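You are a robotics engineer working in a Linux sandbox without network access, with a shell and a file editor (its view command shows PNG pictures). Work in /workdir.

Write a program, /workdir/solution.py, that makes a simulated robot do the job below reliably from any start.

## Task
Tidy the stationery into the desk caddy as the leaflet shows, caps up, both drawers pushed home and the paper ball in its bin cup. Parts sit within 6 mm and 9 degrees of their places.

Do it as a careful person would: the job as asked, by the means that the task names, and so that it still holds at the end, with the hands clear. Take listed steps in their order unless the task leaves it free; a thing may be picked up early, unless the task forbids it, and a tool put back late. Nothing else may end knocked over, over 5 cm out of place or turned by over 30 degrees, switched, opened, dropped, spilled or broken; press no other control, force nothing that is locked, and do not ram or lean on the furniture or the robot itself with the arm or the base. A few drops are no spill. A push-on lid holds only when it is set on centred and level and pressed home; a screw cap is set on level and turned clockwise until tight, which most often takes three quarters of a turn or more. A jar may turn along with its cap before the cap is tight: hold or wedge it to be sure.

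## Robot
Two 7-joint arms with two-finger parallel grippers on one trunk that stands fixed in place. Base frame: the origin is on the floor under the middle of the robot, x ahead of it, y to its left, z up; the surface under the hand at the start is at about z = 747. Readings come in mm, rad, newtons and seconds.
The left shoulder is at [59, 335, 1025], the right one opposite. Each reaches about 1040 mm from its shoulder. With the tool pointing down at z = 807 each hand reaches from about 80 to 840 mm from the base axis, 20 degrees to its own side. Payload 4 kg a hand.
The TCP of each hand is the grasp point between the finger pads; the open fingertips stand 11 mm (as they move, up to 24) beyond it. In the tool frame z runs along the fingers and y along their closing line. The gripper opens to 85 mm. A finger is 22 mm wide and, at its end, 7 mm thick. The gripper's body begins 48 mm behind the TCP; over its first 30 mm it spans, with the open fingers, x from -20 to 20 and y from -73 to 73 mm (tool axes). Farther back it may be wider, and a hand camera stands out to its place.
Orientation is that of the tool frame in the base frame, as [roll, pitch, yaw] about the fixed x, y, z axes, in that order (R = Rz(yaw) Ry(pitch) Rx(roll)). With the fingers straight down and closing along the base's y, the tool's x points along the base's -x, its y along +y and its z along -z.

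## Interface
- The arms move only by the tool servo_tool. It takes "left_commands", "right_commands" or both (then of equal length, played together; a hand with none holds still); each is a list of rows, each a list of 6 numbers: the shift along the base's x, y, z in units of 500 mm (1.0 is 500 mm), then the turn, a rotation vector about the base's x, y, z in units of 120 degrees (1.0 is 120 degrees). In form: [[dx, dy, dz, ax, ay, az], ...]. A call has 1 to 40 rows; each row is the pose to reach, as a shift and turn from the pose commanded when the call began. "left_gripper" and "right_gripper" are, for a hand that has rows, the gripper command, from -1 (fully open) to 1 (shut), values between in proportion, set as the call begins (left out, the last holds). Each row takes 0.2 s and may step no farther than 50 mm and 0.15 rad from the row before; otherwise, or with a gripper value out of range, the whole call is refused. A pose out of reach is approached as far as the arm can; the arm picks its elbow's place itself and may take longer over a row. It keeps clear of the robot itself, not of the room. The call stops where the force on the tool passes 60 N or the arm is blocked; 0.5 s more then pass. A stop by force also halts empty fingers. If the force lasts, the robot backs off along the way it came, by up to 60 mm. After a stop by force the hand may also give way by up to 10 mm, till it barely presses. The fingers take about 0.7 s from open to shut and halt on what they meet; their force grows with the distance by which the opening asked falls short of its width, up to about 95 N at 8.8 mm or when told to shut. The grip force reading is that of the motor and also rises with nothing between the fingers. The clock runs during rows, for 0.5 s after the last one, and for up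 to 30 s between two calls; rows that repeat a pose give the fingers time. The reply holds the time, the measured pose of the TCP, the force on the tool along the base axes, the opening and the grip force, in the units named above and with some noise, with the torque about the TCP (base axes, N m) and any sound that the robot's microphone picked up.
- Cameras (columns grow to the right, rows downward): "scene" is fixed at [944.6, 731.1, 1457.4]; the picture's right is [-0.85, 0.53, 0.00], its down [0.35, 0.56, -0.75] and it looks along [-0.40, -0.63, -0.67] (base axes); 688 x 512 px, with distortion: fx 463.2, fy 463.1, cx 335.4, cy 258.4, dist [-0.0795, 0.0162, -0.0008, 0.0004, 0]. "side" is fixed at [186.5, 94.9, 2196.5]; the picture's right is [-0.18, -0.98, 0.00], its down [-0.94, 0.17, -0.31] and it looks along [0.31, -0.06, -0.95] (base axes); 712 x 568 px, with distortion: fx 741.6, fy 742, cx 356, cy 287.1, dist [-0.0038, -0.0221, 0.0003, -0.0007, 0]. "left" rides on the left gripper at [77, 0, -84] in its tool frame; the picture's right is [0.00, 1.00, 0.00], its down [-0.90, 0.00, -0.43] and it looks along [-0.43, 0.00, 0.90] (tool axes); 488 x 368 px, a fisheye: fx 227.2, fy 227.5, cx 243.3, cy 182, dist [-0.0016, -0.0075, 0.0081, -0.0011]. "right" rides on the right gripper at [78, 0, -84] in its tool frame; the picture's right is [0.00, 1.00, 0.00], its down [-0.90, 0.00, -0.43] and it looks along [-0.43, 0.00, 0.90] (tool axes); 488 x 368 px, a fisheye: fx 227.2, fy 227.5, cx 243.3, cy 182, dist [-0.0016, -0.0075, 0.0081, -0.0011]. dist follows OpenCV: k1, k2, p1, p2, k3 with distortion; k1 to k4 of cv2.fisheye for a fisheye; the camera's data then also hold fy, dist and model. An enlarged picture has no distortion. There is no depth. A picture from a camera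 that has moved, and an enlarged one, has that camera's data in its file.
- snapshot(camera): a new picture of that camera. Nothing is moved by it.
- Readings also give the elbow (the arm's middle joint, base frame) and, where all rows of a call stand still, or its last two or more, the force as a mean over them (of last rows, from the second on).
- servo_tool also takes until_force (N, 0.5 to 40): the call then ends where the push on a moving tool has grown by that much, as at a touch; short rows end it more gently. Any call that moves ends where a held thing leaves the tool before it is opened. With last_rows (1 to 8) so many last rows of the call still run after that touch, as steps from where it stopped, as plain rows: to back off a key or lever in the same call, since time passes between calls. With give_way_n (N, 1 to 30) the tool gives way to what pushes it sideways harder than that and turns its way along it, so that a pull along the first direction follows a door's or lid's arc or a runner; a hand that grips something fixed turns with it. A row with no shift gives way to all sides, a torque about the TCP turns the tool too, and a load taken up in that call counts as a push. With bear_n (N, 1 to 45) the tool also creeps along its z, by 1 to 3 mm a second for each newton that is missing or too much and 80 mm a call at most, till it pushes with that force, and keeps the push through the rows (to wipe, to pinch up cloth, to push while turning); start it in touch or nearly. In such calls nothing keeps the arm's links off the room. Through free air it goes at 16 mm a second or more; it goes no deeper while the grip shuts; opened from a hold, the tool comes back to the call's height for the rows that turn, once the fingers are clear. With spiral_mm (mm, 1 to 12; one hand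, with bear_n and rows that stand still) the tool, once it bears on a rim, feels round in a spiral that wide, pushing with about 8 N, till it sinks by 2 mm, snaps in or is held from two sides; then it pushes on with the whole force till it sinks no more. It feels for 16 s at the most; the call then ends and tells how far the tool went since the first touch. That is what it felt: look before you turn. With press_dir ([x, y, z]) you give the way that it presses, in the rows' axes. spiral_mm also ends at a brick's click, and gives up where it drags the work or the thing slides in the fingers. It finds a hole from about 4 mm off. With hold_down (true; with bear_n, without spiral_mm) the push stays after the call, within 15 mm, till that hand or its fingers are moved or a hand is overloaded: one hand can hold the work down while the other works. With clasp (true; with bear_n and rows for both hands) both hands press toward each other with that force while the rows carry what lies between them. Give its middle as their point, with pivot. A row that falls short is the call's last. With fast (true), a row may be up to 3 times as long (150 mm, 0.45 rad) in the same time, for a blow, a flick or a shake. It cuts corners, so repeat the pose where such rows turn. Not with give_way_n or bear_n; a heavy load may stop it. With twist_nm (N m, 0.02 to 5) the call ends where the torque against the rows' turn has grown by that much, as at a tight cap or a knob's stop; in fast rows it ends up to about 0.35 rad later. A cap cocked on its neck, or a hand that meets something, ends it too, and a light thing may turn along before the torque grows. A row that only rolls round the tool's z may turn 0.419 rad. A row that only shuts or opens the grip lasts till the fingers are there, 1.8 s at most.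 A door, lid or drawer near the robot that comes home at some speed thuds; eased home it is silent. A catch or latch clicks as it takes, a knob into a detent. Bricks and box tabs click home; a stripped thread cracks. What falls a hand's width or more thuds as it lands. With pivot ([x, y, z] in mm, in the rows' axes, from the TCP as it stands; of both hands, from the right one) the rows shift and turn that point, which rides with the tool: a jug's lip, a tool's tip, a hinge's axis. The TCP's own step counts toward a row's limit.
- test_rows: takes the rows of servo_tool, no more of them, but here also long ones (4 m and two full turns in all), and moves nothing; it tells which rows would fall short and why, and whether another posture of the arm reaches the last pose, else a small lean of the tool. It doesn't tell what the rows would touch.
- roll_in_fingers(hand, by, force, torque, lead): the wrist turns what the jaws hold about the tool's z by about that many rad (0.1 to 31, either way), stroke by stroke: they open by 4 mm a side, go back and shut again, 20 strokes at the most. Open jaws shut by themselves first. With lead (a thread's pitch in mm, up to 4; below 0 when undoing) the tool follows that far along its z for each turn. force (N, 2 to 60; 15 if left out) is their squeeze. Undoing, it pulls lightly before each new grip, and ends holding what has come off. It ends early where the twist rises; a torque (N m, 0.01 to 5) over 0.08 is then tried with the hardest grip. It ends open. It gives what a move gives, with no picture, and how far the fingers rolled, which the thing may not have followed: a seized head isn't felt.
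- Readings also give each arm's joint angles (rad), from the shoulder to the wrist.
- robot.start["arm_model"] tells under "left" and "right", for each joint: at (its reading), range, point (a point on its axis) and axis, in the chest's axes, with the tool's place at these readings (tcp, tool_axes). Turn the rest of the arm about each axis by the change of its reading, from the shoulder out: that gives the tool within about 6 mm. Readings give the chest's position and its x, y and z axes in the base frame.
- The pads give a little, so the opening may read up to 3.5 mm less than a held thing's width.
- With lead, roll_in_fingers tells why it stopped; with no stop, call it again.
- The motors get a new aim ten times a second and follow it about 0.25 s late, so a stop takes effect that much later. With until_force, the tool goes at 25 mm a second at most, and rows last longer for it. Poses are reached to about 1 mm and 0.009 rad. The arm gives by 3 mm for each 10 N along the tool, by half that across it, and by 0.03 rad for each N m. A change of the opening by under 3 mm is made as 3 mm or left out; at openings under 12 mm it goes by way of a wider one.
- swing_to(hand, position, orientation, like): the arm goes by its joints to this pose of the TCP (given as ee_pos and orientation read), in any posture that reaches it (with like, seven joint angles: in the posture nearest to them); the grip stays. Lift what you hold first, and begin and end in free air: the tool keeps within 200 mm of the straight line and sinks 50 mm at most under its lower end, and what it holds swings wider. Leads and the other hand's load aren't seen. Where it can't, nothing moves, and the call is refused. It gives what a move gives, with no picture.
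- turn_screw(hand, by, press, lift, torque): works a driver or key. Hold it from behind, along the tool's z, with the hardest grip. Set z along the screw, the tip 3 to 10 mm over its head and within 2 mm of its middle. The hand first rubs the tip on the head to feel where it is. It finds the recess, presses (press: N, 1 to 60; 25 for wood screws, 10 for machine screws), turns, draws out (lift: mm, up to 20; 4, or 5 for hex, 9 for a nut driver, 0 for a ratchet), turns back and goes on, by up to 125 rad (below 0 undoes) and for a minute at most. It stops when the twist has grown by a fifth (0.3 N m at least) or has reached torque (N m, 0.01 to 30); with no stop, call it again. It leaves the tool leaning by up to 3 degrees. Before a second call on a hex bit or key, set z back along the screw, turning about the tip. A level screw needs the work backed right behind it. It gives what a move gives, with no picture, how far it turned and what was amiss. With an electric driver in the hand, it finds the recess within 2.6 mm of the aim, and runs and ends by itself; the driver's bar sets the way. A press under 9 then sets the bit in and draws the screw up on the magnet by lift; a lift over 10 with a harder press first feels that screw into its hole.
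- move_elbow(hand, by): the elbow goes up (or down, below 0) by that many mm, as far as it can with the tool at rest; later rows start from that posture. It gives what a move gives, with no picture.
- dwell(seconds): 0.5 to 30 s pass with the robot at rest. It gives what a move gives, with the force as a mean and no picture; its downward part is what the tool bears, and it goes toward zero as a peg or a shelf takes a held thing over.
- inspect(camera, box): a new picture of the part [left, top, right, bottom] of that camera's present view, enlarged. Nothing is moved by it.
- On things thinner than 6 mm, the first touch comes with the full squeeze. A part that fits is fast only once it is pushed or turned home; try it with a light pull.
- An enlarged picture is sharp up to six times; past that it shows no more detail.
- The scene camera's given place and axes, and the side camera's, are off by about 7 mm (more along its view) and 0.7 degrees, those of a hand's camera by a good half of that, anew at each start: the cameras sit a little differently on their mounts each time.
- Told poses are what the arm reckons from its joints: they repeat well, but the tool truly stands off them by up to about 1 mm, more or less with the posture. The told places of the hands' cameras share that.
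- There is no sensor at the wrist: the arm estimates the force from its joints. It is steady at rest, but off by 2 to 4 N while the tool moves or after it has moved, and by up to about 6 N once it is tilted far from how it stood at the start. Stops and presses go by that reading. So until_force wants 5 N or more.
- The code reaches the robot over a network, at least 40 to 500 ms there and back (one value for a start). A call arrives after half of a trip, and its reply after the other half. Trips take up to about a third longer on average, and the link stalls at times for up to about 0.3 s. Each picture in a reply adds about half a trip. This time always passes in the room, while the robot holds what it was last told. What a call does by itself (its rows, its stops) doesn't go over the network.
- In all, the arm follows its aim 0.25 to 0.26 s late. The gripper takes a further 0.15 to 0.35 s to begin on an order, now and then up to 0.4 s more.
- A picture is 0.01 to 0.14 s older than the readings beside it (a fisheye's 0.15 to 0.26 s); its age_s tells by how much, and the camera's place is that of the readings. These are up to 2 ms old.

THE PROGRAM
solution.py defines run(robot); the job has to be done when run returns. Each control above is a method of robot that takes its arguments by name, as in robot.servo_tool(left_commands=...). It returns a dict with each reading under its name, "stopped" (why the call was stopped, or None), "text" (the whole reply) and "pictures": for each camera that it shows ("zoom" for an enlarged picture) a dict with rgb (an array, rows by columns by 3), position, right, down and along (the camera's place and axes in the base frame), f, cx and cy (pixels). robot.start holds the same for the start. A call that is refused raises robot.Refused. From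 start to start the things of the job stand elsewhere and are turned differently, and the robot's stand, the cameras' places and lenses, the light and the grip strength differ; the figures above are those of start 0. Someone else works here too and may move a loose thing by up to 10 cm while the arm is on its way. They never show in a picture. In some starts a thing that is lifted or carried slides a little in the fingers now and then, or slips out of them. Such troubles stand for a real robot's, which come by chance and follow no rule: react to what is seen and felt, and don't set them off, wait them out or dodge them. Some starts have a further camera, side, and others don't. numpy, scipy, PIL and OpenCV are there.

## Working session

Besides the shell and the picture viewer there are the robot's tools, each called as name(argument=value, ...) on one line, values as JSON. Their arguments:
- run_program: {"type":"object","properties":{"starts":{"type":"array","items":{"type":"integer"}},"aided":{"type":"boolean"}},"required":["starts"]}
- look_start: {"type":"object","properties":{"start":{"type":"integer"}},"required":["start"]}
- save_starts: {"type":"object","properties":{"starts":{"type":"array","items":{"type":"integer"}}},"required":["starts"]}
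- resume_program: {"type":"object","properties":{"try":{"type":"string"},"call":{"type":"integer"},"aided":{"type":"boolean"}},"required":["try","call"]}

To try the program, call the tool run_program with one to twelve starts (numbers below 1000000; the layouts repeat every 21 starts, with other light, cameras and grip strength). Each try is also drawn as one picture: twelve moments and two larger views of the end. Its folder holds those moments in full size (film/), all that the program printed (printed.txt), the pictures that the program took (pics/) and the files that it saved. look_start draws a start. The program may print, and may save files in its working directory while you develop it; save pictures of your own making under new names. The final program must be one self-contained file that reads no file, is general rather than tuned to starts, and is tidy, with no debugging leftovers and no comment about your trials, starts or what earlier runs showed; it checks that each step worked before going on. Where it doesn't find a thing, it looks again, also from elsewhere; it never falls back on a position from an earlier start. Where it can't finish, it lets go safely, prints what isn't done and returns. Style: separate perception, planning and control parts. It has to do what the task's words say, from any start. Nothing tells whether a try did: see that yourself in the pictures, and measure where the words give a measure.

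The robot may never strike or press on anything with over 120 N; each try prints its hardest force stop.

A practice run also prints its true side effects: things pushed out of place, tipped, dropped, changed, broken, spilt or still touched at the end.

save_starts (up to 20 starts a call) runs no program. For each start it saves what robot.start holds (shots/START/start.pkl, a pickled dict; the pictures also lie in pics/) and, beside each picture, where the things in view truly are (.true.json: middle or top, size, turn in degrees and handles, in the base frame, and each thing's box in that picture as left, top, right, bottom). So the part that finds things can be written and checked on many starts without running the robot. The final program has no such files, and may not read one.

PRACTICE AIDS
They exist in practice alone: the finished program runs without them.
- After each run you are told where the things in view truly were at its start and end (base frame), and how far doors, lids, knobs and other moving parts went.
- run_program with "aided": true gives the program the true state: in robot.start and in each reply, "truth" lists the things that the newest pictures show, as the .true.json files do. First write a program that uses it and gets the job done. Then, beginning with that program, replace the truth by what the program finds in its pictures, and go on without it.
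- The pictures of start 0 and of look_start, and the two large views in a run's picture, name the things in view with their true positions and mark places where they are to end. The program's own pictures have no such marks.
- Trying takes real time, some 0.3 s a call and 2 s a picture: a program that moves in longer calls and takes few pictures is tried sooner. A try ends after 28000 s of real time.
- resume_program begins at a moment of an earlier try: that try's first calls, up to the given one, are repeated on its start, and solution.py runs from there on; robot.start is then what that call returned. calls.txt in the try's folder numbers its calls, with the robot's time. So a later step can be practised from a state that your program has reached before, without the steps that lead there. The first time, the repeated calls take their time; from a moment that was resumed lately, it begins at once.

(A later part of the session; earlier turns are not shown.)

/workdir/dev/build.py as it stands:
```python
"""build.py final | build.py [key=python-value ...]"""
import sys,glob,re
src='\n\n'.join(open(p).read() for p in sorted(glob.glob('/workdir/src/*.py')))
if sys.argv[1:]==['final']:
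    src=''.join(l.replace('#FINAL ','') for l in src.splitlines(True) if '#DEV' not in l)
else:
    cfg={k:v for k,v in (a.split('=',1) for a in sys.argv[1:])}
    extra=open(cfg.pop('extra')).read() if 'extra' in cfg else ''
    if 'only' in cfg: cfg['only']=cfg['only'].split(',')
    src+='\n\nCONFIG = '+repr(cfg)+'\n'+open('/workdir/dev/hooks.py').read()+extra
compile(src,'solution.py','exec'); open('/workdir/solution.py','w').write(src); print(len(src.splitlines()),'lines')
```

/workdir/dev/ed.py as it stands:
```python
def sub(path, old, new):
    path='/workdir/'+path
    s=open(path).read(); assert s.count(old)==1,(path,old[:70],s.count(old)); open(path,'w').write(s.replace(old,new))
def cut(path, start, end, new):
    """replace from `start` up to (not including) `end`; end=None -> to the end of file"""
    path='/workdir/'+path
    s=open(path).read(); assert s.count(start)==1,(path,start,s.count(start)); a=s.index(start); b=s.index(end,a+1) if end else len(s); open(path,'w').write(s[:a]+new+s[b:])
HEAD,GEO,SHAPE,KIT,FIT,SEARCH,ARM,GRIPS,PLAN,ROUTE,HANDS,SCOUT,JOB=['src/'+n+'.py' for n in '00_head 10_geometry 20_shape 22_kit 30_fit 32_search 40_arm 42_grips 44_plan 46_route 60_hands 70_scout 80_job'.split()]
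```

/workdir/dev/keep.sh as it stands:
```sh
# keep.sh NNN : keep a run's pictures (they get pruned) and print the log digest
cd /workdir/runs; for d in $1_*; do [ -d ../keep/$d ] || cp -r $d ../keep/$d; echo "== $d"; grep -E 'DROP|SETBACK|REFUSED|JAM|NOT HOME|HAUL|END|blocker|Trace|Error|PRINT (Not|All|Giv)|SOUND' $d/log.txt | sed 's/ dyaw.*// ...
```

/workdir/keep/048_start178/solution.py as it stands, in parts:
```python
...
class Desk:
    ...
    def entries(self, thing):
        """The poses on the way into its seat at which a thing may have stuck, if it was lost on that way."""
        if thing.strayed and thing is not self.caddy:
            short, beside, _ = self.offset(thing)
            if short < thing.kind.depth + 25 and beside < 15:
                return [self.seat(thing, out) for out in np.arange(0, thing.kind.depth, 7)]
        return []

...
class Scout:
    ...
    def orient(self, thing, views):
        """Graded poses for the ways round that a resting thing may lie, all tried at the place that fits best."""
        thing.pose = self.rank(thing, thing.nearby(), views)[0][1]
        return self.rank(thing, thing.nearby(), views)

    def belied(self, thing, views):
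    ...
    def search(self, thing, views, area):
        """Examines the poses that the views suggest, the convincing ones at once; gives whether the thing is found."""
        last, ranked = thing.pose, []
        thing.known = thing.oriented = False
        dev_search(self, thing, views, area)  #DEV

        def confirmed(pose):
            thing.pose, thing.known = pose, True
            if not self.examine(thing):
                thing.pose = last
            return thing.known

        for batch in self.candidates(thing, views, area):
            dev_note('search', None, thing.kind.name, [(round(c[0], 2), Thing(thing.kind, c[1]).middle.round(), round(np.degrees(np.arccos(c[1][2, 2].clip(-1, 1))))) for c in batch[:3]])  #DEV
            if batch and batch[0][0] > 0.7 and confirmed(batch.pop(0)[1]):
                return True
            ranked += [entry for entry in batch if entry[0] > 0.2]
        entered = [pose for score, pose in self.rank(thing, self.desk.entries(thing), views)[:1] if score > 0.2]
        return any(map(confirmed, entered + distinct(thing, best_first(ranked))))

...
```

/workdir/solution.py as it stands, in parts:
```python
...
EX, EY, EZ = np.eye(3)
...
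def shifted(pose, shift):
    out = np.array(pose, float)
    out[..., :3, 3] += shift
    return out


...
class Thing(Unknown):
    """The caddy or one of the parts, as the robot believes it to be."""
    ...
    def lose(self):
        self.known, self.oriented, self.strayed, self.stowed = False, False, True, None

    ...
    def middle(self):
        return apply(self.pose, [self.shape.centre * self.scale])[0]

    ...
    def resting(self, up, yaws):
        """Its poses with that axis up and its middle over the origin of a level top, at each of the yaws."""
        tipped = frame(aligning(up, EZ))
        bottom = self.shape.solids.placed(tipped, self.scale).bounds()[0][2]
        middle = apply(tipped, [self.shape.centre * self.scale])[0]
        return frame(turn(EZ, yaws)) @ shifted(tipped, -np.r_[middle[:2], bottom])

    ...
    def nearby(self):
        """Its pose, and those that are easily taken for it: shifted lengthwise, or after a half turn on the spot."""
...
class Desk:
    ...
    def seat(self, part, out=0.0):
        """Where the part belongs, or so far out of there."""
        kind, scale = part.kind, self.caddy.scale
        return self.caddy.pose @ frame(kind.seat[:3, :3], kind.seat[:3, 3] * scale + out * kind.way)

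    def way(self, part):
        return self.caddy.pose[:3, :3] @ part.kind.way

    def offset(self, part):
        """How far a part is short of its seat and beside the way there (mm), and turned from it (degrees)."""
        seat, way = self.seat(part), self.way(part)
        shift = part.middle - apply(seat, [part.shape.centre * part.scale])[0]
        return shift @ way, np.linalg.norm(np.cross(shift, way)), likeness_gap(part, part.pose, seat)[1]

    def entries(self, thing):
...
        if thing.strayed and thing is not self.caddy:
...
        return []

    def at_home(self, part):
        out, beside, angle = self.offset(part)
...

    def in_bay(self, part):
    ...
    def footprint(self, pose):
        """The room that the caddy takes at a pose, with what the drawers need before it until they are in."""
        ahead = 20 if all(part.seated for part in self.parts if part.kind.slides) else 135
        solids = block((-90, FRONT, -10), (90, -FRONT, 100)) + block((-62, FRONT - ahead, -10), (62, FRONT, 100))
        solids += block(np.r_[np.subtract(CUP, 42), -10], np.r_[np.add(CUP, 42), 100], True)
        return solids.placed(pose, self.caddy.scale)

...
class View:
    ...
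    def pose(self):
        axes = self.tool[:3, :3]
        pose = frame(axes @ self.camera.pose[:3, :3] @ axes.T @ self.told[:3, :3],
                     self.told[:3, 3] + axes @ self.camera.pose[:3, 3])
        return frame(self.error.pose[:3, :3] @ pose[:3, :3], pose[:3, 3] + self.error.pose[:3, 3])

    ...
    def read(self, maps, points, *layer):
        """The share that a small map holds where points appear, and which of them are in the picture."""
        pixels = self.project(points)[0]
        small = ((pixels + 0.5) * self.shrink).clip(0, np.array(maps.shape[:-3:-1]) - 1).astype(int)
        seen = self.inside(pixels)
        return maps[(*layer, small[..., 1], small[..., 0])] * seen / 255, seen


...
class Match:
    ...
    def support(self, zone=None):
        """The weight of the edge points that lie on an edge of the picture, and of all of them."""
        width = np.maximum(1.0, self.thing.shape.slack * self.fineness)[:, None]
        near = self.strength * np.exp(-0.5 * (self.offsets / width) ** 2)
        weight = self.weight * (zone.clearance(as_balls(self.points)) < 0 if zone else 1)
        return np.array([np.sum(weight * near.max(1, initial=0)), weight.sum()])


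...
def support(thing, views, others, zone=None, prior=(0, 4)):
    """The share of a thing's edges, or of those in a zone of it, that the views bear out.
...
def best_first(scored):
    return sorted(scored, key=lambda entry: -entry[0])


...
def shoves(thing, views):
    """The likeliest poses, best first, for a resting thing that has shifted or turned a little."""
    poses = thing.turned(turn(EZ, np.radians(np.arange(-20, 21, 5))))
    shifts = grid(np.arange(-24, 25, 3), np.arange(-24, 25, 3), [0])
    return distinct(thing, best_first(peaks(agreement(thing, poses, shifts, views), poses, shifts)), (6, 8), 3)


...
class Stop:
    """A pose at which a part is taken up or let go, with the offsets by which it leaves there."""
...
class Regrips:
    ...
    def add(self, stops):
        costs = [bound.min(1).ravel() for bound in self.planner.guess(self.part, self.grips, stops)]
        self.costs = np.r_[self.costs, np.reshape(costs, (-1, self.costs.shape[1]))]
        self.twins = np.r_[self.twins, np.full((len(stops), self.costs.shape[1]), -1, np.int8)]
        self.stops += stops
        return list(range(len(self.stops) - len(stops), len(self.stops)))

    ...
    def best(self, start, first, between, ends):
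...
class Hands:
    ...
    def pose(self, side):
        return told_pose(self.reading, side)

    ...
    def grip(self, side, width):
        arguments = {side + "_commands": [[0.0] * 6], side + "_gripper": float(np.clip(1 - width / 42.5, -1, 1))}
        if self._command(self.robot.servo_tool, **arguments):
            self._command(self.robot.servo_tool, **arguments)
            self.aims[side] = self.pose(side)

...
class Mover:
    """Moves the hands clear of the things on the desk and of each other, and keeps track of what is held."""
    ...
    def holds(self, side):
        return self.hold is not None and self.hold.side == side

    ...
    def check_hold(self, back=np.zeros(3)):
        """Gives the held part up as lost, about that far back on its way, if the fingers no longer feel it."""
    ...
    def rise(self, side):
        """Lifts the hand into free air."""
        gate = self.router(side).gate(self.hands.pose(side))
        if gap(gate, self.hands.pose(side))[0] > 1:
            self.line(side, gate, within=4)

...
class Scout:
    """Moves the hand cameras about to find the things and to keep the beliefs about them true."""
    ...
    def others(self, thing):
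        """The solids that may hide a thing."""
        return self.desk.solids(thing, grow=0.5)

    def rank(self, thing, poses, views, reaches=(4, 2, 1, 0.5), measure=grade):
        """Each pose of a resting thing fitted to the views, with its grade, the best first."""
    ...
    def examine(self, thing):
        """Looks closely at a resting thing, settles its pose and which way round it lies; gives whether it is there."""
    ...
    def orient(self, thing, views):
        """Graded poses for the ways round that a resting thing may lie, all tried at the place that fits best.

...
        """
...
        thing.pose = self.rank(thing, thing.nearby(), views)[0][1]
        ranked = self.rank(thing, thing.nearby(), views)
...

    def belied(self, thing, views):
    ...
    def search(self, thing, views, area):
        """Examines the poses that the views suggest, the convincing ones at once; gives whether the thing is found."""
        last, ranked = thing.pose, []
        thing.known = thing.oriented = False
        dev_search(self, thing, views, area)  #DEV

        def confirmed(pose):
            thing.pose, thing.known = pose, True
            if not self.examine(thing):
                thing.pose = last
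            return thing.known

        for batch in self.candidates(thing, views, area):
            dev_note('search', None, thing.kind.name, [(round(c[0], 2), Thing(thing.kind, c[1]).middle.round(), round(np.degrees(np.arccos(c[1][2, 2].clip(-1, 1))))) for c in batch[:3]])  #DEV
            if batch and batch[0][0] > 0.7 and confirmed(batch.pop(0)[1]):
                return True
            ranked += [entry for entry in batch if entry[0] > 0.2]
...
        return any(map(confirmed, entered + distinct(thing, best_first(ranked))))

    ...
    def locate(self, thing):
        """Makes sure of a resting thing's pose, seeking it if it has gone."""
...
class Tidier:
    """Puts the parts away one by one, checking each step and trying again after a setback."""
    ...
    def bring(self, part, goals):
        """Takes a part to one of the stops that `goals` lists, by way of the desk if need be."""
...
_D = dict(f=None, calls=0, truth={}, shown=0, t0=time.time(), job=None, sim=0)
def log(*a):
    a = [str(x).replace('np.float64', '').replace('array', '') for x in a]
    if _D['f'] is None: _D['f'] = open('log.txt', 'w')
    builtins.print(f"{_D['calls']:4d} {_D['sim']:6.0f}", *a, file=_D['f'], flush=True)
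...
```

View /workdir/my/a.png

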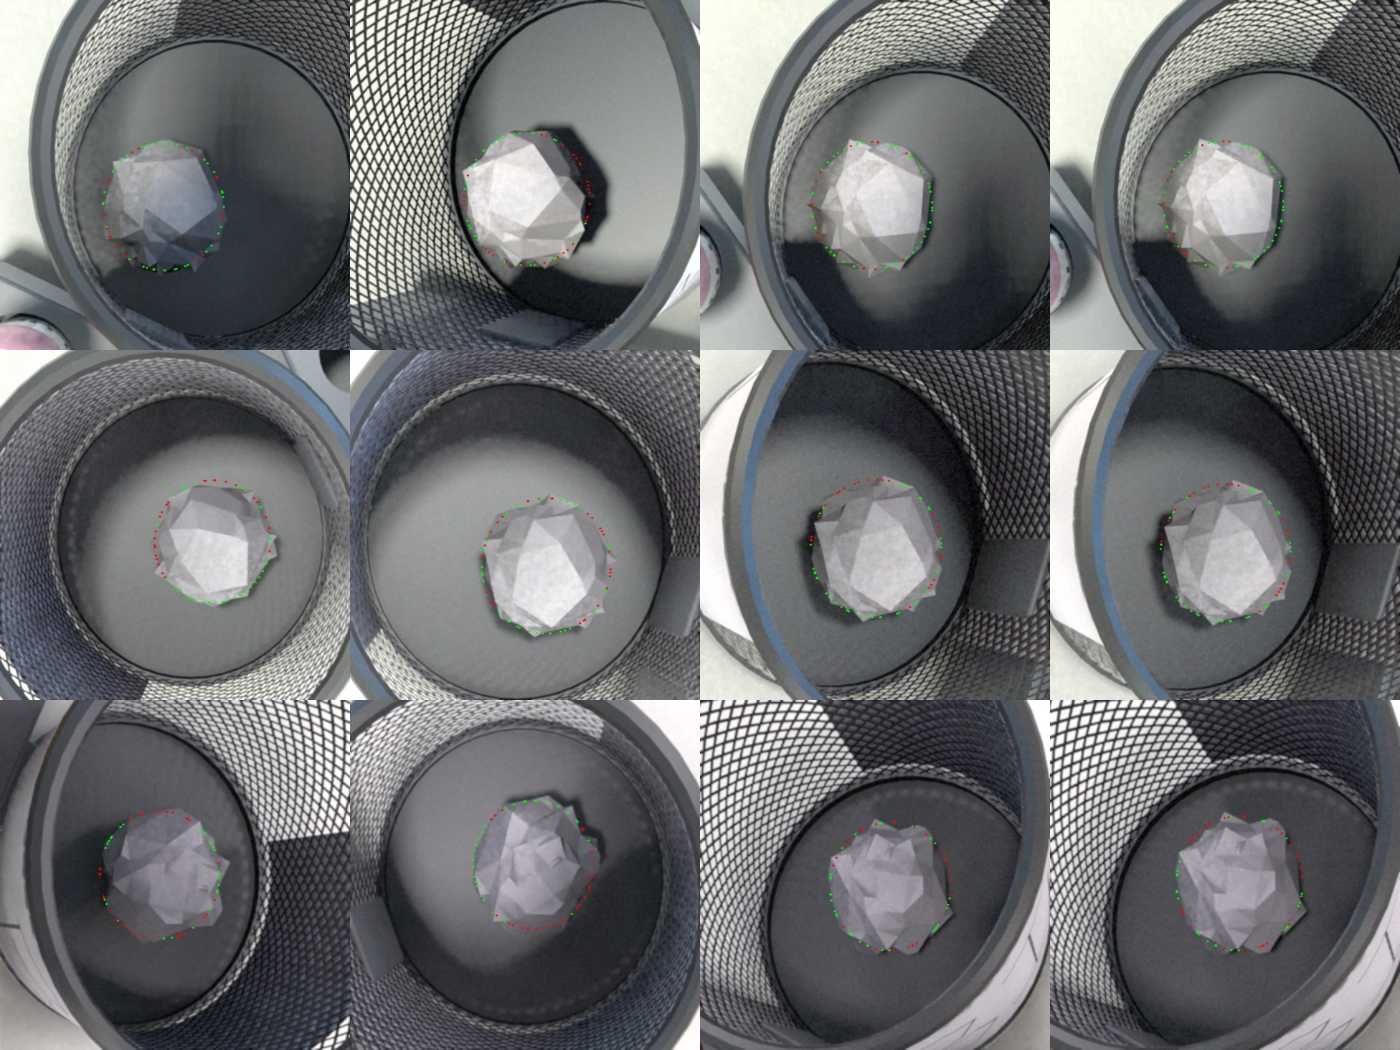

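```bash
cd /workdir && cat > /tmp/e3.py <<'EOF'
exec(open('/workdir/dev/ed.py').read())
sub(KIT,'''        out, beside, angle = self.offset(part)
        return -4 < out < part.kind.leeway and beside < max(part.kind.leeway, 4) and angle < 7 and part.known
''','''        out, beside, angle = self.offset(part)
        return out < part.kind.leeway and max(-out, beside) < max(part.kind.leeway, 4) and angle < 7 and part.known
''')
sub(KIT,'''        """The poses on the way into its seat at which a thing may have stuck, if it was lost on that way."""
        if thing.strayed and thing is not self.caddy:
            short, beside, _ = self.offset(thing)
            if short < thing.kind.depth + 25 and beside < 15:
                return [self.seat(thing, out) for out in np.arange(0, thing.kind.depth, 7)]
''','''        """The poses at which a part that was lost on the way into its seat may have come to rest there."""
        if thing.strayed and thing is not self.caddy:
            (short, beside, _), kind = self.offset(thing), thing.kind
            if short < kind.depth + (25 if kind.slides else 100) and beside < kind.leeway + 12:
                return [self.seat(thing, out) for out in (np.arange(0, kind.depth, 7) if kind.slides else [0])]
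''')
sub(SCOUT,'''        """Graded poses for the ways round that a resting thing may lie, all tried at the place that fits best."""
        thing.pose = self.rank(thing, thing.nearby(), views)[0][1]
        return self.rank(thing, thing.nearby(), views)
''','''        """Graded poses for the ways round that a resting thing may lie, all tried at the place that fits best.

        Of two ways that look alike the upright one comes first. The ball's looking dim in its cup is allowed for.
        """
        if thing.kind.crumpled and self.desk.at_home(thing):
            return [(1.6 * score, pose) for score, pose in self.rank(thing, [thing.pose, *shoves(thing, views)], views)]
        thing.pose = self.rank(thing, thing.nearby(), views)[0][1]
        ranked = self.rank(thing, thing.nearby(), views)
        return best_first((score - 0.04 * (pose[2, 2] < -0.5), pose) for score, pose in ranked)
''')
sub(SCOUT,'''        entered = [pose for score, pose in self.rank(thing, self.desk.entries(thing), views)[:1] if score > 0.2]
''','''        entered = [pose for _, pose in self.rank(thing, self.desk.entries(thing), views)[:1]]
''')
EOF
python3 /tmp/e3.py
cat > dev/x_cup.py <<'EOF'
# practice only: empty-seat checks, drawers laid on other faces, and parts let go at the mouth
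_R = dict(rng=None, dropped=set(), done=set())
Tidier.TRIES, Tidier.ROUNDS, Tidier.PATIENCE = 4, 1, 3000.0
_old_move = Mover._move
def _drop_move(self, move, side, *a):
    stopped = _old_move(self, move, side, *a)
    if self.holds(side):
        part = self.hold.part
        out, beside, angle = self.desk.offset(part)
        if beside < 4 and out - part.kind.depth * part.scale < (-4 if part.kind.slides else 5) and part not in _R['dropped']:
            _R['dropped'].add(part)
            log('DROP', part.kind.name, round(out - part.kind.depth * part.scale))
            self.hands.grip(side, self.hold.width + 8)
            self.check_hold()
    return stopped
Mover._move = _drop_move
_old_put_away = Tidier.put_away
_old_orient = Scout.orient
def _log_orient(self, thing, views):
    ranked = _old_orient(self, thing, views)
    if thing.kind.crumpled:
        g = Thing(thing.kind, ranked[0][1], thing.scale)
        log('BALL', round(ranked[0][0], 2), 'sup', round(support(g, views, self.others(thing)), 2), np.round(self.desk.offset(g)))
    return ranked
Scout.orient = _log_orient
def _cup_put_away(self, part):
    if _R['rng'] is None: _R['rng'] = np.random.default_rng(int(_D['start']['pictures']['left']['rgb'].sum())); _R['flat'] = _R['rng'].choice(['grey drawer', 'black drawer'])
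    rng, name = _R['rng'], part.kind.name
    if part not in _R['done']:
        _R['done'].add(part)
        if name in ('paper ball', 'black drawer'):
            self.scout.locate(self.desk.caddy)
            kept = part.pose, part.known, part.oriented, part.strayed
            part.pose, part.known, part.oriented, part.strayed = self.desk.seat(part), True, False, True
            log('EMPTY', name, self.scout.examine(part))
            part.pose, part.known, part.oriented, part.strayed = kept
        if name == _R['flat']:
            up = [-EZ, -EZ, EX, -EX][rng.integers(4)]
            self.scout.locate(part)
            def goals():
                spots, costs = self.planner.spots(part, self.desk.footprint(self.desk.caddy.pose))
                return [Stop(shifted(pose, spot), cost) for pose in part.resting(up, np.arange(12) * np.pi / 6) for spot, cost in zip(spots[:6], costs)]
            self.bring(part, goals)
            self.mover.rise('left'); self.mover.rise('right')
            log('DROP', name, up, part.middle.round())
            part.pose = shifted(part.resting(part.kind.ups[0], np.zeros(1))[0], np.r_[part.middle[:2] + rng.uniform(-30, 30, 2), self.desk.level])
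            part.lose()
    _old_put_away(self, part)
Tidier.put_away = _cup_put_away
EOF
python3 dev/build.py "only=grey drawer,black drawer,paste stick,paper ball" extra=dev/x_cup.py && python3 -c "import ast;ast.parse(open('/workdir/solution.py').read())"
```

```text
3150 lines
```

run_program(starts=[183,184,185,186,187,188], aided=true)

```text
start 183: the program ran to its end; ended at 1541 s after 809 calls; force stops 0; side effects: none; picture: runs/049_start183/film.png
truly, at the start (base frame, mm): desk caddy middle [663.0, -113.0, 806.0], turned 4.0 degrees; pocket punch middle [612.0, 67.0, 776.0], turned 78.0 degrees; pocket stapler middle [406.0, 254.0, 773.0], turned -42.0 degrees; memo block middle [725.0, -500.0, 794.0], turned 37.0 degrees; paste stick middle [698.0, -381.0, 804.0], turned 79.0 degrees; correction fluid middle [572.0, 307.0, 794.0], turned -114.0 degrees; board marker middle [464.0, -404.0, 768.0], turned -117.0 degrees; board marker middle [608.0, -499.0, 768.0], turned 119.0 degrees; sticky tape middle [461.0, 128.0, 766.0], turned -105.0 degrees; staple box middle [658.0, 298.0, 768.0], turned -117.0 degrees; clip drawer middle [422.0, -24.0, 776.0], turned -102.0 degrees; clip drawer middle [556.0, -271.0, 776.0], turned -94.0 degrees; paper ball middle [702.0, -286.0, 775.0], turned -90.0 degrees
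truly, at the end (base frame, mm): desk caddy middle [660.0, -97.0, 806.0], turned 1.0 degrees; pocket punch middle [612.0, 67.0, 776.0], turned 78.0 degrees; pocket stapler middle [406.0, 254.0, 773.0], turned -42.0 degrees; memo block middle [725.0, -500.0, 794.0], turned 37.0 degrees; paste stick middle [687.0, -52.0, 810.0], turned 79.0 degrees; correction fluid middle [572.0, 307.0, 794.0], turned -114.0 degrees; board marker middle [464.0, -404.0, 768.0], turned -117.0 degrees; board marker middle [608.0, -499.0, 768.0], turned 119.0 degrees; sticky tape middle [461.0, 128.0, 766.0], turned -105.0 degrees; staple box middle [658.0, 298.0, 768.0], turned -117.0 degrees; clip drawer middle [592.0, -126.0, 781.0], turned 1.0 degrees; clip drawer middle [648.0, -125.0, 781.0], turned 1.0 degrees; paper ball middle [744.0, -76.0, 778.0], turned -83.0 degrees
truly, parts that move: end desk cable flap turns from 0 (shut) to 95 (open) degrees: 16.3 at the start, 16.3 to 16.3 on the way, 16.3 at the end

start 184: the program ran to its end; ended at 1334 s after 784 calls; force stops 0; side effects: none; picture: runs/049_start184/film.png
truly, at the start (base frame, mm): desk caddy middle [770.0, -100.0, 803.0], turned -163.0 degrees; pocket punch middle [431.0, 232.0, 772.0], turned -90.0 degrees; pocket stapler middle [712.0, 290.0, 769.0], turned 130.0 degrees; memo block middle [433.0, -13.0, 791.0], turned 125.0 degrees; paste stick middle [756.0, -278.0, 801.0], turned -102.0 degrees; correction fluid middle [580.0, -64.0, 790.0], turned -111.0 degrees; board marker middle [524.0, -346.0, 764.0], turned -96.0 degrees; board marker middle [636.0, -410.0, 764.0], turned 84.0 degrees; sticky tape middle [684.0, 446.0, 762.0], turned -7.0 degrees; staple box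 middle [532.0, 323.0, 764.0], turned -99.0 degrees; clip drawer middle [593.0, 133.0, 771.0], turned 20.0 degrees; clip drawer middle [542.0, -158.0, 771.0], turned -59.0 degrees; paper ball middle [677.0, -283.0, 770.0], turned -113.0 degrees
truly, at the end (base frame, mm): desk caddy middle [636.0, -194.0, 802.0], turned -168.0 degrees; pocket punch middle [431.0, 232.0, 772.0], turned -90.0 degrees; pocket stapler middle [712.0, 290.0, 769.0], turned 130.0 degrees; memo block middle [433.0, -13.0, 791.0], turned 125.0 degrees; paste stick middle [617.0, -246.0, 807.0], turned 21.0 degrees; correction fluid middle [620.0, 261.0, 790.0], turned -74.0 degrees; board marker middle [524.0, -346.0, 764.0], turned -96.0 degrees; board marker middle [636.0, -410.0, 764.0], turned 84.0 degrees; sticky tape middle [684.0, 446.0, 762.0], turned -7.0 degrees; staple box middle [532.0, 323.0, 764.0], turned -99.0 degrees; clip drawer middle [700.0, -151.0, 777.0], turned -168.0 degrees; clip drawer middle [643.0, -164.0, 777.0], turned -168.0 degrees; paper ball middle [542.0, -251.0, 771.0], turned 159.0 degrees
truly, parts that move: end desk cable flap turns from 0 (shut) to 95 (open) degrees: -0 at the start, -0 to -0 on the way, -0 at the end

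start 185: the program ran to its end; ended at 1451 s after 691 calls; force stops 0; side effects: none; picture: runs/049_start185/film.png
truly, at the start (base frame, mm): desk caddy middle [749.0, -211.0, 796.0], turned -101.0 degrees; pocket punch middle [848.0, 262.0, 765.0], turned -66.0 degrees; pocket stapler middle [672.0, 271.0, 762.0], turned -133.0 degrees; memo block middle [613.0, -167.0, 784.0], turned -69.0 degrees; paste stick middle [743.0, -419.0, 795.0], turned 6.0 degrees; correction fluid middle [536.0, -170.0, 783.0], turned -165.0 degrees; board marker middle [691.0, -479.0, 757.0], turned -95.0 degrees; board marker middle [553.0, -526.0, 757.0], turned 61.0 degrees; sticky tape middle [787.0, -14.0, 755.0], turned -86.0 degrees; staple box middle [647.0, -63.0, 757.0], turned -52.0 degrees; clip drawer middle [658.0, 53.0, 764.0], turned -30.0 degrees; clip drawer middle [872.0, -360.0, 764.0], turned 4.0 degrees; paper ball middle [662.0, -396.0, 763.0], turned -59.0 degrees
truly, at the end (base frame, mm): desk caddy middle [760.0, -213.0, 796.0], turned -103.0 degrees; pocket punch middle [848.0, 262.0, 765.0], turned -66.0 degrees; pocket stapler middle [672.0, 271.0, 762.0], turned -133.0 degrees; memo block middle [561.0, -441.0, 784.0], turned -30.0 degrees; paste stick middle [800.0, -252.0, 800.0], turned 47.0 degrees; correction fluid middle [536.0, -170.0, 783.0], turned -165.0 degrees; board marker middle [691.0, -479.0, 757.0], turned -95.0 degrees; board marker middle [553.0, -526.0, 757.0], turned 61.0 degrees; sticky tape middle [787.0, -14.0, 755.0], turned -86.0 degrees; staple box middle [521.0, -358.0, 757.0], turned -30.0 degrees; clip drawer middle [748.0, -135.0, 770.0], turned -103.0 degrees; clip drawer middle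 [735.0, -194.0, 770.0], turned -103.0 degrees; paper ball middle [748.0, -324.0, 769.0], turned 39.0 degrees
truly, parts that move: end desk cable flap turns from 0 (shut) to 95 (open) degrees: -0 at the start, -0 to -0 on the way, -0 at the end

start 186: the program ran to its end; ended at 1317 s after 700 calls; force stops 0; side effects: none; picture: runs/049_start186/film.png
truly, at the start (base frame, mm): desk caddy middle [771.0, -93.0, 803.0], turned 7.0 degrees; pocket punch middle [428.0, 228.0, 771.0], turned -170.0 degrees; pocket stapler middle [687.0, 261.0, 768.0], turned -60.0 degrees; memo block middle [720.0, -253.0, 790.0], turned 122.0 degrees; paste stick middle [640.0, -457.0, 801.0], turned -133.0 degrees; correction fluid middle [567.0, 153.0, 790.0], turned -74.0 degrees; board marker middle [556.0, -310.0, 762.0], turned -94.0 degrees; board marker middle [646.0, -394.0, 762.0], turned 100.0 degrees; sticky tape middle [396.0, 398.0, 761.0], turned 162.0 degrees; staple box middle [668.0, 135.0, 763.0], turned -84.0 degrees; clip drawer middle [454.0, -17.0, 770.0], turned -67.0 degrees; clip drawer middle [531.0, -135.0, 770.0], turned -180.0 degrees; paper ball middle [520.0, -238.0, 769.0], turned -59.0 degrees
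truly, at the end (base frame, mm): desk caddy middle [771.0, -80.0, 803.0], turned 8.0 degrees; pocket punch middle [428.0, 228.0, 771.0], turned -170.0 degrees; pocket stapler middle [687.0, 261.0, 768.0], turned -60.0 degrees; memo block middle [560.0, 280.0, 790.0], turned -120.0 degrees; paste stick middle [793.0, -28.0, 808.0], turned -151.0 degrees; correction fluid middle [567.0, 153.0, 790.0], turned -74.0 degrees; board marker middle [556.0, -310.0, 762.0], turned -94.0 degrees; board marker middle [646.0, -394.0, 762.0], turned 100.0 degrees; sticky tape middle [396.0, 398.0, 761.0], turned 162.0 degrees; staple box middle [668.0, 135.0, 763.0], turned -84.0 degrees; clip drawer middle [702.0, -121.0, 777.0], turned 8.0 degrees; clip drawer middle [768.0, -150.0, 777.0], turned 8.0 degrees; paper ball middle [845.0, -31.0, 772.0], turned 55.0 degrees
truly, parts that move: end desk cable flap turns from 0 (shut) to 95 (open) degrees: -0 at the start, -0 to -0 on the way, -0 at the end

start 187: the program ran to its end; ended at 953 s after 623 calls; force stops 0; side effects: none; picture: runs/049_start187/film.png
truly, at the start (base frame, mm): desk caddy middle [720.0, -168.0, 806.0], turned -128.0 degrees; pocket punch middle [433.0, 289.0, 775.0], turned 150.0 degrees; pocket stapler middle [763.0, 258.0, 772.0], turned -98.0 degrees; memo block middle [482.0, -468.0, 794.0], turned 19.0 degrees; paste stick middle [659.0, -410.0, 805.0], turned 52.0 degrees; correction fluid middle [722.0, 399.0, 794.0], turned -2.0 degrees; board marker middle [444.0, -325.0, 767.0], turned -93.0 degrees; board marker middle [453.0, -385.0, 767.0], turned 75.0 degrees; sticky tape middle [646.0, 91.0, 766.0], turned -64.0 degrees; staple box middle [595.0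, 364.0, 768.0], turned -131.0 degrees; clip drawer middle [598.0, 191.0, 775.0], turned -113.0 degrees; clip drawer middle [460.0, -202.0, 775.0], turned 1.0 degrees; paper ball middle [541.0, -194.0, 774.0], turned -90.0 degrees
truly, at the end (base frame, mm): desk caddy middle [726.0, -172.0, 806.0], turned -130.0 degrees; pocket punch middle [433.0, 289.0, 775.0], turned 150.0 degrees; pocket stapler middle [763.0, 258.0, 772.0], turned -98.0 degrees; memo block middle [482.0, -468.0, 794.0], turned 19.0 degrees; paste stick middle [744.0, -225.0, 811.0], turned 47.0 degrees; correction fluid middle [722.0, 399.0, 794.0], turned -2.0 degrees; board marker middle [444.0, -325.0, 767.0], turned -93.0 degrees; board marker middle [453.0, -385.0, 767.0], turned 75.0 degrees; sticky tape middle [646.0, 91.0, 766.0], turned -64.0 degrees; staple box middle [595.0, 364.0, 768.0], turned -131.0 degrees; clip drawer middle [749.0, -98.0, 781.0], turned -130.0 degrees; clip drawer middle [711.0, -144.0, 781.0], turned -130.0 degrees; paper ball middle [674.0, -252.0, 777.0], turned 31.0 degrees
truly, parts that move: end desk cable flap turns from 0 (shut) to 95 (open) degrees: -0 at the start, -0 to -0 on the way, -0 at the end

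start 188: the program ran to its end; ended at 1189 s after 717 calls; force stops 0; side effects: none; picture: runs/049_start188/film.png
truly, at the start (base frame, mm): desk caddy middle [792.0, -90.0, 804.0], turned 168.0 degrees; pocket punch middle [612.0, 294.0, 772.0], turned 93.0 degrees; pocket stapler middle [706.0, 408.0, 769.0], turned -106.0 degrees; memo block middle [744.0, -352.0, 791.0], turned 110.0 degrees; paste stick middle [647.0, -254.0, 802.0], turned 123.0 degrees; correction fluid middle [608.0, 188.0, 791.0], turned -56.0 degrees; board marker middle [459.0, -283.0, 764.0], turned -83.0 degrees; board marker middle [599.0, -374.0, 764.0], turned 117.0 degrees; sticky tape middle [535.0, 437.0, 762.0], turned -115.0 degrees; staple box middle [705.0, 296.0, 764.0], turned -105.0 degrees; clip drawer middle [705.0, 115.0, 772.0], turned -52.0 degrees; clip drawer middle [531.0, -42.0, 772.0], turned -121.0 degrees; paper ball middle [520.0, -159.0, 771.0], turned -107.0 degrees
truly, at the end (base frame, mm): desk caddy middle [684.0, -235.0, 803.0], turned -164.0 degrees; pocket punch middle [612.0, 294.0, 772.0], turned 93.0 degrees; pocket stapler middle [706.0, 408.0, 769.0], turned -106.0 degrees; memo block middle [744.0, -352.0, 791.0], turned 110.0 degrees; paste stick middle [669.0, -289.0, 808.0], turned -118.0 degrees; correction fluid middle [608.0, 188.0, 791.0], turned -56.0 degrees; board marker middle [459.0, -283.0, 764.0], turned -83.0 degrees; board marker middle [599.0, -374.0, 764.0], turned 117.0 degrees; sticky tape middle [535.0, 437.0, 762.0], turned -115.0 degrees; staple box middle [705.0, 296.0, 764.0], turned -105.0 degrees; clip drawer middle [746.0, -188.0, 778.0], turned -164.0 degrees; clip drawer middle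 [689.0, -204.0, 778.0], turned -164.0 degrees; paper ball middle [615.0, -260.0, 773.0], turned -9.0 degrees
truly, parts that move: end desk cable flap turns from 0 (shut) to 95 (open) degrees: -0 at the start, -0 to -0 on the way, -0 at the end
```

```bash
cd /workdir && sh dev/keep.sh 049 1 >/dev/null 2>&1; for s in 183 184 185 186 187 188; do echo == $s; grep -a 'EMPTY\|BALL\|SETBACK\|DROP\|NOT HOME\|DONE\|PRINT Not\|PRINT Giv\| drawer [gb].*drawer' runs/049_start$s/log.txt | sed 's/| err.*//' | cut -c1-130; done
```

```text
== 183
 130    290 BALL 0.69 sup 0.83 [ -5. 205.   0.]
 177    380 DROP grey drawer [1. 0. 0.] [560. 200. 786.]
 219    485 SETBACK grey drawer the black drawer isn't where it was 
 338    730 DROP grey drawer -7
 341    735 SETBACK grey drawer the grey drawer slipped out of the fingers 
 454    928 drawer grey drawer [0.  0.1 0.2] 0.69 
 454    928 DONE grey drawer [0.  0.1 0.2] 
 477    980 EMPTY black drawer True
 527   1058 DROP black drawer -7
 530   1062 SETBACK black drawer the black drawer slipped out of the fingers 
 633   1250 drawer black drawer [0.3 0.3 0.3] 0.68 
 633   1250 DONE black drawer [0.3 0.3 0.3] 
 670   1315 DROP paste stick 3
 673   1319 SETBACK paste stick the paste stick slipped out of the fingers 
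 702   1364 DONE paste stick [-0.6  1.9  0.6] 
 717   1395 BALL 0.17 sup 0.28 [ 0. 21.  0.]
 717   1395 EMPTY paper ball False
 751   1448 DROP paper ball 3
 754   1453 SETBACK paper ball the paper ball slipped out of the fingers 
 772   1482 BALL 0.57 sup 0.61 [-3.  3.  0.]
 775   1482 DONE paper ball [-3.   2.7  0.1] 
 791   1501 drawer grey drawer [0.6 0.2 0.7] 0.65 
 802   1521 drawer black drawer [1.2 0.3 0.4] 0.71 
 809   1541 PRINT Not done: staple box, tape, punch, memo block, correction fluid, stapler, orange marker, green marker
== 184
 127    269 BALL 0.6 sup 0.62 [ -6. 139.   1.]
 290    537 DROP grey drawer -7
 293    540 SETBACK grey drawer the grey drawer slipped out of the fingers 
 405    708 drawer grey drawer [0.7 0.6 0.4] 0.73 
 405    708 DONE grey drawer [0.7 0.6 0.4] 
 429    750 EMPTY black drawer False
 445    787 SETBACK black drawer the black drawer isn't where it was 
 519    938 DROP black drawer -6
 522    941 SETBACK black drawer the black drawer slipped out of the fingers 
 615   1088 drawer black drawer [0.6 0.7 0.3] 0.68 
 615   1088 DONE black drawer [0.6 0.7 0.3] 
 648   1137 DROP paste stick 2
 651   1140 SETBACK paste stick the paste stick slipped out of the fingers 
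 680   1186 DONE paste stick [-0.1  1.   0.5] 
 695   1212 BALL 0.07 sup 0.11 [ 0. 38.  0.]
 695   1212 EMPTY paper ball False
 730   1265 DROP paper ball 3
 733   1268 SETBACK paper ball the paper ball slipped out of the fingers 
 750   1293 BALL 0.63 sup 0.61 [ 0. 22.  0.]
 759   1301 DONE paper ball [-1.1 21.1  0.2] 
 772   1311 drawer grey drawer [0.5 0.7 0.3] 0.79 
 778   1316 drawer black drawer [-0.1  0.7  0.4] 0.69 
 784   1334 PRINT Not done: staple box, tape, punch, memo block, correction fluid, stapler, orange marker, green marker
== 185
 116    298 BALL 0.63 sup 0.62 [ -5. 126.   0.]
 124    316 SETBACK grey drawer no way to move the grey drawer 
 243    569 DROP grey drawer -8
 246    574 SETBACK grey drawer the grey drawer slipped out of the fingers 
 352    767 drawer grey drawer [0.6 0.5 0.7] 0.66 
 352    767 DONE grey drawer [0.6 0.5 0.7] 
 367    801 EMPTY black drawer False
 418    909 DROP black drawer -8
 421    913 SETBACK black drawer the black drawer slipped out of the fingers 
 527   1131 drawer black drawer [0.6 0.6 0.5] 0.59 
 527   1131 DONE black drawer [0.6 0.6 0.5] 
 564   1204 DROP paste stick 3
 567   1209 SETBACK paste stick the paste stick slipped out of the fingers 
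 594   1271 DONE paste stick [-0.4  1.5  0.3] 
 608   1305 BALL 0.08 sup 0.11 [ 1. 30.  0.]
 608   1305 EMPTY paper ball False
 640   1361 DROP paper ball 3
 643   1365 SETBACK paper ball the paper ball slipped out of the fingers 
 658   1390 BALL 0.6 sup 0.57 [ 1. 23.  0.]
 667   1403 DONE paper ball [-0.1 21.6  0.2] 
 680   1422 drawer grey drawer [0.5 0.3 0.6] 0.74 
 684   1422 drawer black drawer [0.2 0.6 0.5] 0.74 
 691   1450 PRINT Not done: staple box, tape, punch, memo block, correction fluid, stapler, orange marker, green marker
== 186
 129    297 BALL 0.62 sup 0.69 [ -4. 384.   0.]
 220    476 DROP grey drawer -7
 223    481 SETBACK grey drawer the grey drawer slipped out of the fingers 
 336    663 drawer grey drawer [0.4 0.5 0.3] 0.71 
 336    663 DONE grey drawer [0.4 0.5 0.3] 
 361    716 EMPTY black drawer False
 372    746 SETBACK black drawer no way to move the black drawer 
 416    820 DROP black drawer -7
 419    824 SETBACK black drawer the black drawer slipped out of the fingers 
 509    974 SETBACK black drawer the right arm was stopped: stopped in row 7 (right hand): the arm was blocked (hand on the other 
 513    980 SETBACK black drawer the right arm was stopped: stopped in row 7 (right hand): the arm was blocked (hand on the other 
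 514    983 SETBACK paste stick the right arm was stopped: stopped in row 8 (right hand): the arm was blocked (hand on the other a
 556   1062 DROP paste stick 4
 559   1066 SETBACK paste stick the paste stick slipped out of the fingers 
 594   1136 DONE paste stick [-0.5  1.5  0.3] 
 607   1156 BALL 0.2 sup 0.25 [ 1. 28.  0.]
 607   1156 EMPTY paper ball False
 647   1229 DROP paper ball 3
 650   1234 SETBACK paper ball the paper ball slipped out of the fingers 
 667   1261 BALL 0.88 sup 0.87 [ 0. 23.  0.]
 671   1261 DONE paper ball [-0.4 22.5  0.4] 
 695   1303 drawer grey drawer [1.7 0.6 0.4] 0.78 
 700   1317 PRINT Not done: grey drawer, black drawer, staple box, tape, punch, memo block, correction fluid, stapler, orange mark
== 187
 109    221 BALL 0.81 sup 0.82 [ -6. 149.   0.]
 116    232 SETBACK grey drawer no way to move the grey drawer 
 160    280 DROP grey drawer -7
 163    284 SETBACK grey drawer the grey drawer slipped out of the fingers 
 268    422 drawer grey drawer [0.4 0.9 0.2] 0.78 
 268    422 DONE grey drawer [0.4 0.9 0.2] 
 286    450 EMPTY black drawer False
 333    522 DROP black drawer -7
 336    525 SETBACK black drawer the black drawer slipped out of the fingers 
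 437    668 drawer black drawer [0.3 0.3 0.4] 0.73 
 437    668 DONE black drawer [0.3 0.3 0.4] 
 474    722 DROP paste stick 3
 477    725 SETBACK paste stick the paste stick slipped out of the fingers 
 507    778 DONE paste stick [-0.8  1.4  0.2] 
 519    792 BALL 0.08 sup 0.13 [ 1. 28.  0.]
 519    792 EMPTY paper ball False
 555    843 DROP paper ball 3
 558    847 SETBACK paper ball the paper ball slipped out of the fingers 
 580    887 BALL 0.7 sup 0.73 [-2. 10.  0.]
 586    891 DONE paper ball [-1.8  9.5  0.2] 
 603    907 drawer grey drawer [0.5 0.8 0.3] 0.79 
 614    925 drawer black drawer [0.4 0.8 0.6] 0.61 
 623    953 PRINT Not done: staple box, tape, punch, memo block, correction fluid, stapler, orange marker, green marker
== 188
 107    224 BALL 0.63 sup 0.64 [ -3. 192.   1.]
 233    426 DROP grey drawer -7
 236    430 SETBACK grey drawer the grey drawer slipped out of the fingers 
 355    611 drawer grey drawer [0.8 0.6 0.1] 0.74 
 355    611 DONE grey drawer [0.8 0.6 0.1] 
 371    642 EMPTY black drawer False
 377    653 SETBACK black drawer no way to move the black drawer 
 421    711 DROP black drawer -7
 424    715 SETBACK black drawer the black drawer slipped out of the fingers 
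 533    905 drawer black drawer [1.  0.6 0.2] 0.65 
 533    905 DONE black drawer [1.  0.6 0.2] 
 568    954 DROP paste stick 3
 571    958 SETBACK paste stick the paste stick slipped out of the fingers 
 612   1025 DONE paste stick [-1.1  1.6  0.3] 
 625   1051 BALL 0.14 sup 0.24 [ 1. 27.  0.]
 625   1051 EMPTY paper ball False
 661   1112 DROP paper ball 3
 664   1116 SETBACK paper ball the paper ball slipped out of the fingers 
 681   1141 BALL 0.78 sup 0.75 [-1. 21.  0.]
 689   1145 DONE paper ball [-0.9 21.7  0.2] 
 708   1173 drawer grey drawer [0.3 1.  0.4] 0.72 
 712   1173 drawer black drawer [0.9 0.7 0.3] 0.61 
 717   1189 PRINT Not done: staple box, tape, punch, memo block, correction fluid, stapler, orange marker, green marker
```

```bash
cd /workdir; awk '$1>=480 && $1<=522' runs/049_start186/log.txt | cut -c1-330 | sed 's/| err.*//'; awk '$1>=455 && $1<=478' runs/049_start183/log.txt | grep -a 'examine' | cut -c1-150
```

```text
 480    933    line  r 1 [-0.07 -0.25  0.24] [ 781.  -266.6  798.9] F [1.1, -1.2, -0.9] w 20.8 17.5  
 485    934 held black drawer 0.58 [-0.08 -0.36 -0.12 -0.1  -0.03 -0.07] 0.77 
 485    934 miss  13.9 [ 10.09 -70.13   0.15   0.14  -0.17  -0.15] 
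 486    940    line  r 3 [-1.41 11.1   0.02] [ 779.4 -255.3  798.1] F [2.4, 0.9, -2.1] w 20.8 17.2  
 491    942 held black drawer 0.57 [ 0.16 -0.05  0.48  0.03  0.4   0.12] 0.76 
 491    942 miss  2.6 [  8.68 -58.99  -0.23   0.04   0.22  -0.07] 
 492    949    line  r 7 [-1.88  9.84 -0.29] [ 777.2 -245.7  798. ] F [1.8, -0.9, -2.6] w 20.8 17.0  
 497    950 held black drawer 0.55 [ 0.25 -0.36 -0.37  0.21 -0.06 -0.04] 0.76 
 497    950 miss  -6.9 [  6.7  -49.68  -0.6    0.34   0.2   -0.08] 
 497    950 entered  -6.9 
 498    958    line  r 12 [-6.44 46.03  0.68] [ 770.9 -200.1  799. ] F [2.7, 0.6, -1.4] w 20.8 17.7  
 499    960    line  r 5 [-0.6   4.56 -0.03] [ 770.8 -194.6  799.3] F [0.6, -1.2, -1.3] w 20.8 17.9  
 504    961 held black drawer 0.58 [-1.25  0.41  0.93  0.95  0.51  0.85] 0.71 
 504    961 miss  -58.6 [-0.89  1.52  1.51  0.98  0.61  1.1 ] 
 505    967    line  r 1 [0. 0. 0.] [ 770.9 -194.9  799.3] F [0.7, -1.2, -0.6] w 30.4 0.1 30.4 
 506    969    line  r 7 [-12.94  -2.22  53.6 ] [ 758.1 -201.8  845.3] F [8.6, -1.6, -13.0] w 28.8 0.0  
 507    970    line  r 2 [-0.55  4.5   7.3 ] [ 757.5 -199.5  847.8] F [9.3, -4.1, -14.5] w 27.9 0.0  
 508    971    line  r 1 [0.05 2.2  4.8 ] [ 756.7 -197.6  848.1] F [10.1, -4.9, -17.5] w 27.9 0.1  
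 509    974    line  r 7 [ 0.  0. 90.] [ 741.8 -201.7  842.8] F [4.7, -2.2, -3.3] w 30.0 0.1  stopped in row 7 (right hand): the arm was blocked (hand on the other arm); the commanded pose is now the measured one
 509    974 SETBACK black drawer the right arm was stopped: stopped in row 7 (right hand): the arm was blocked (hand on the other arm); the commanded pose is now the measured one 
 509    974 PRINT Setback: the right arm was stopped: stopped in row 7 (right hand): the arm was blocked (hand on the other arm); the commanded pose is now the measured one
 512    976 examine black drawer True [(0.74)] 0 
 512    976 belied  black drawer 0.73 0.43 
 513    980    line  r 7 [-0.3  1.7 99.3] [ 727.1 -204.6  855.1] F [1.6, -0.4, -1.2] w 30.0 0.0  stopped in row 7 (right hand): the arm was blocked (hand on the other arm); the commanded pose is now the measured one
 513    980 SETBACK black drawer the right arm was stopped: stopped in row 7 (right hand): the arm was blocked (hand on the other arm); the commanded pose is now the measured one 
 513    980 PRINT Setback: the right arm was stopped: stopped in row 7 (right hand): the arm was blocked (hand on the other arm); the commanded pose is now the measured one
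 513    980 CHECKPOINT paste stick rt 959 cpu 138
 514    983    line  r 8 [  0.   0. 110.] [ 710.2 -209.   865.7] F [2.3, -1.4, -3.7] w 30.0 0.0  stopped in row 8 (right hand): the arm was blocked (hand on the other arm); the commanded pose is now the measured one
 514    983 SETBACK paste stick the right arm was stopped: stopped in row 8 (right hand): the arm was blocked (hand on the other arm); the commanded pose is now the measured one 
 514    983 PRINT Setback: the right arm was stopped: stopped in row 8 (right hand): the arm was blocked (hand on the other arm); the commanded pose is now the measured one
 515    984    line  r 1 [ 0.  0. 10.] [ 710.1 -210.5  874.6] F [3.4, -2.1, -7.7] w 29.6 0.0  
 516    987    swing r [ 637.6 -409.2  953. ] qerr 0.01 perr 1.0 0.0 
 519    992    swing l [ 546.7 -348.4  865. ] qerr 0.04 perr 0.7 0.1 
 521    994 examine paste stick False [(0.81)] 0 
 521    994 belied  paste stick 0.81 0.63 
 522    994 glance staple box 0.92 1.8 0.0 
 461    943 examine caddy True [(0.76)] 0 | err [ 0.88  0.32 -0.99] dyaw -0 tilt 0 s 0.9621/0.960 foot 759.0
 470    962 examine black drawer False [(0.36), (0.3), (0.24), (0.21), (0.13), (0.12)] 2 | err [57.   11.34  2.76] dyaw -180 tilt 0
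 473    969 examine black drawer False [(0.52), (0.48), (0.25), (0.21), (0.19), (0.15)] 1 | err [55.37 12.42 -0.16] dyaw 179 tilt 0
 477    980 examine black drawer False [(0.49), (0.44), (0.28), (0.17), (0.11), (0.1)] 1 | err [55.58 12.63  0.07] dyaw 179 tilt 0
```

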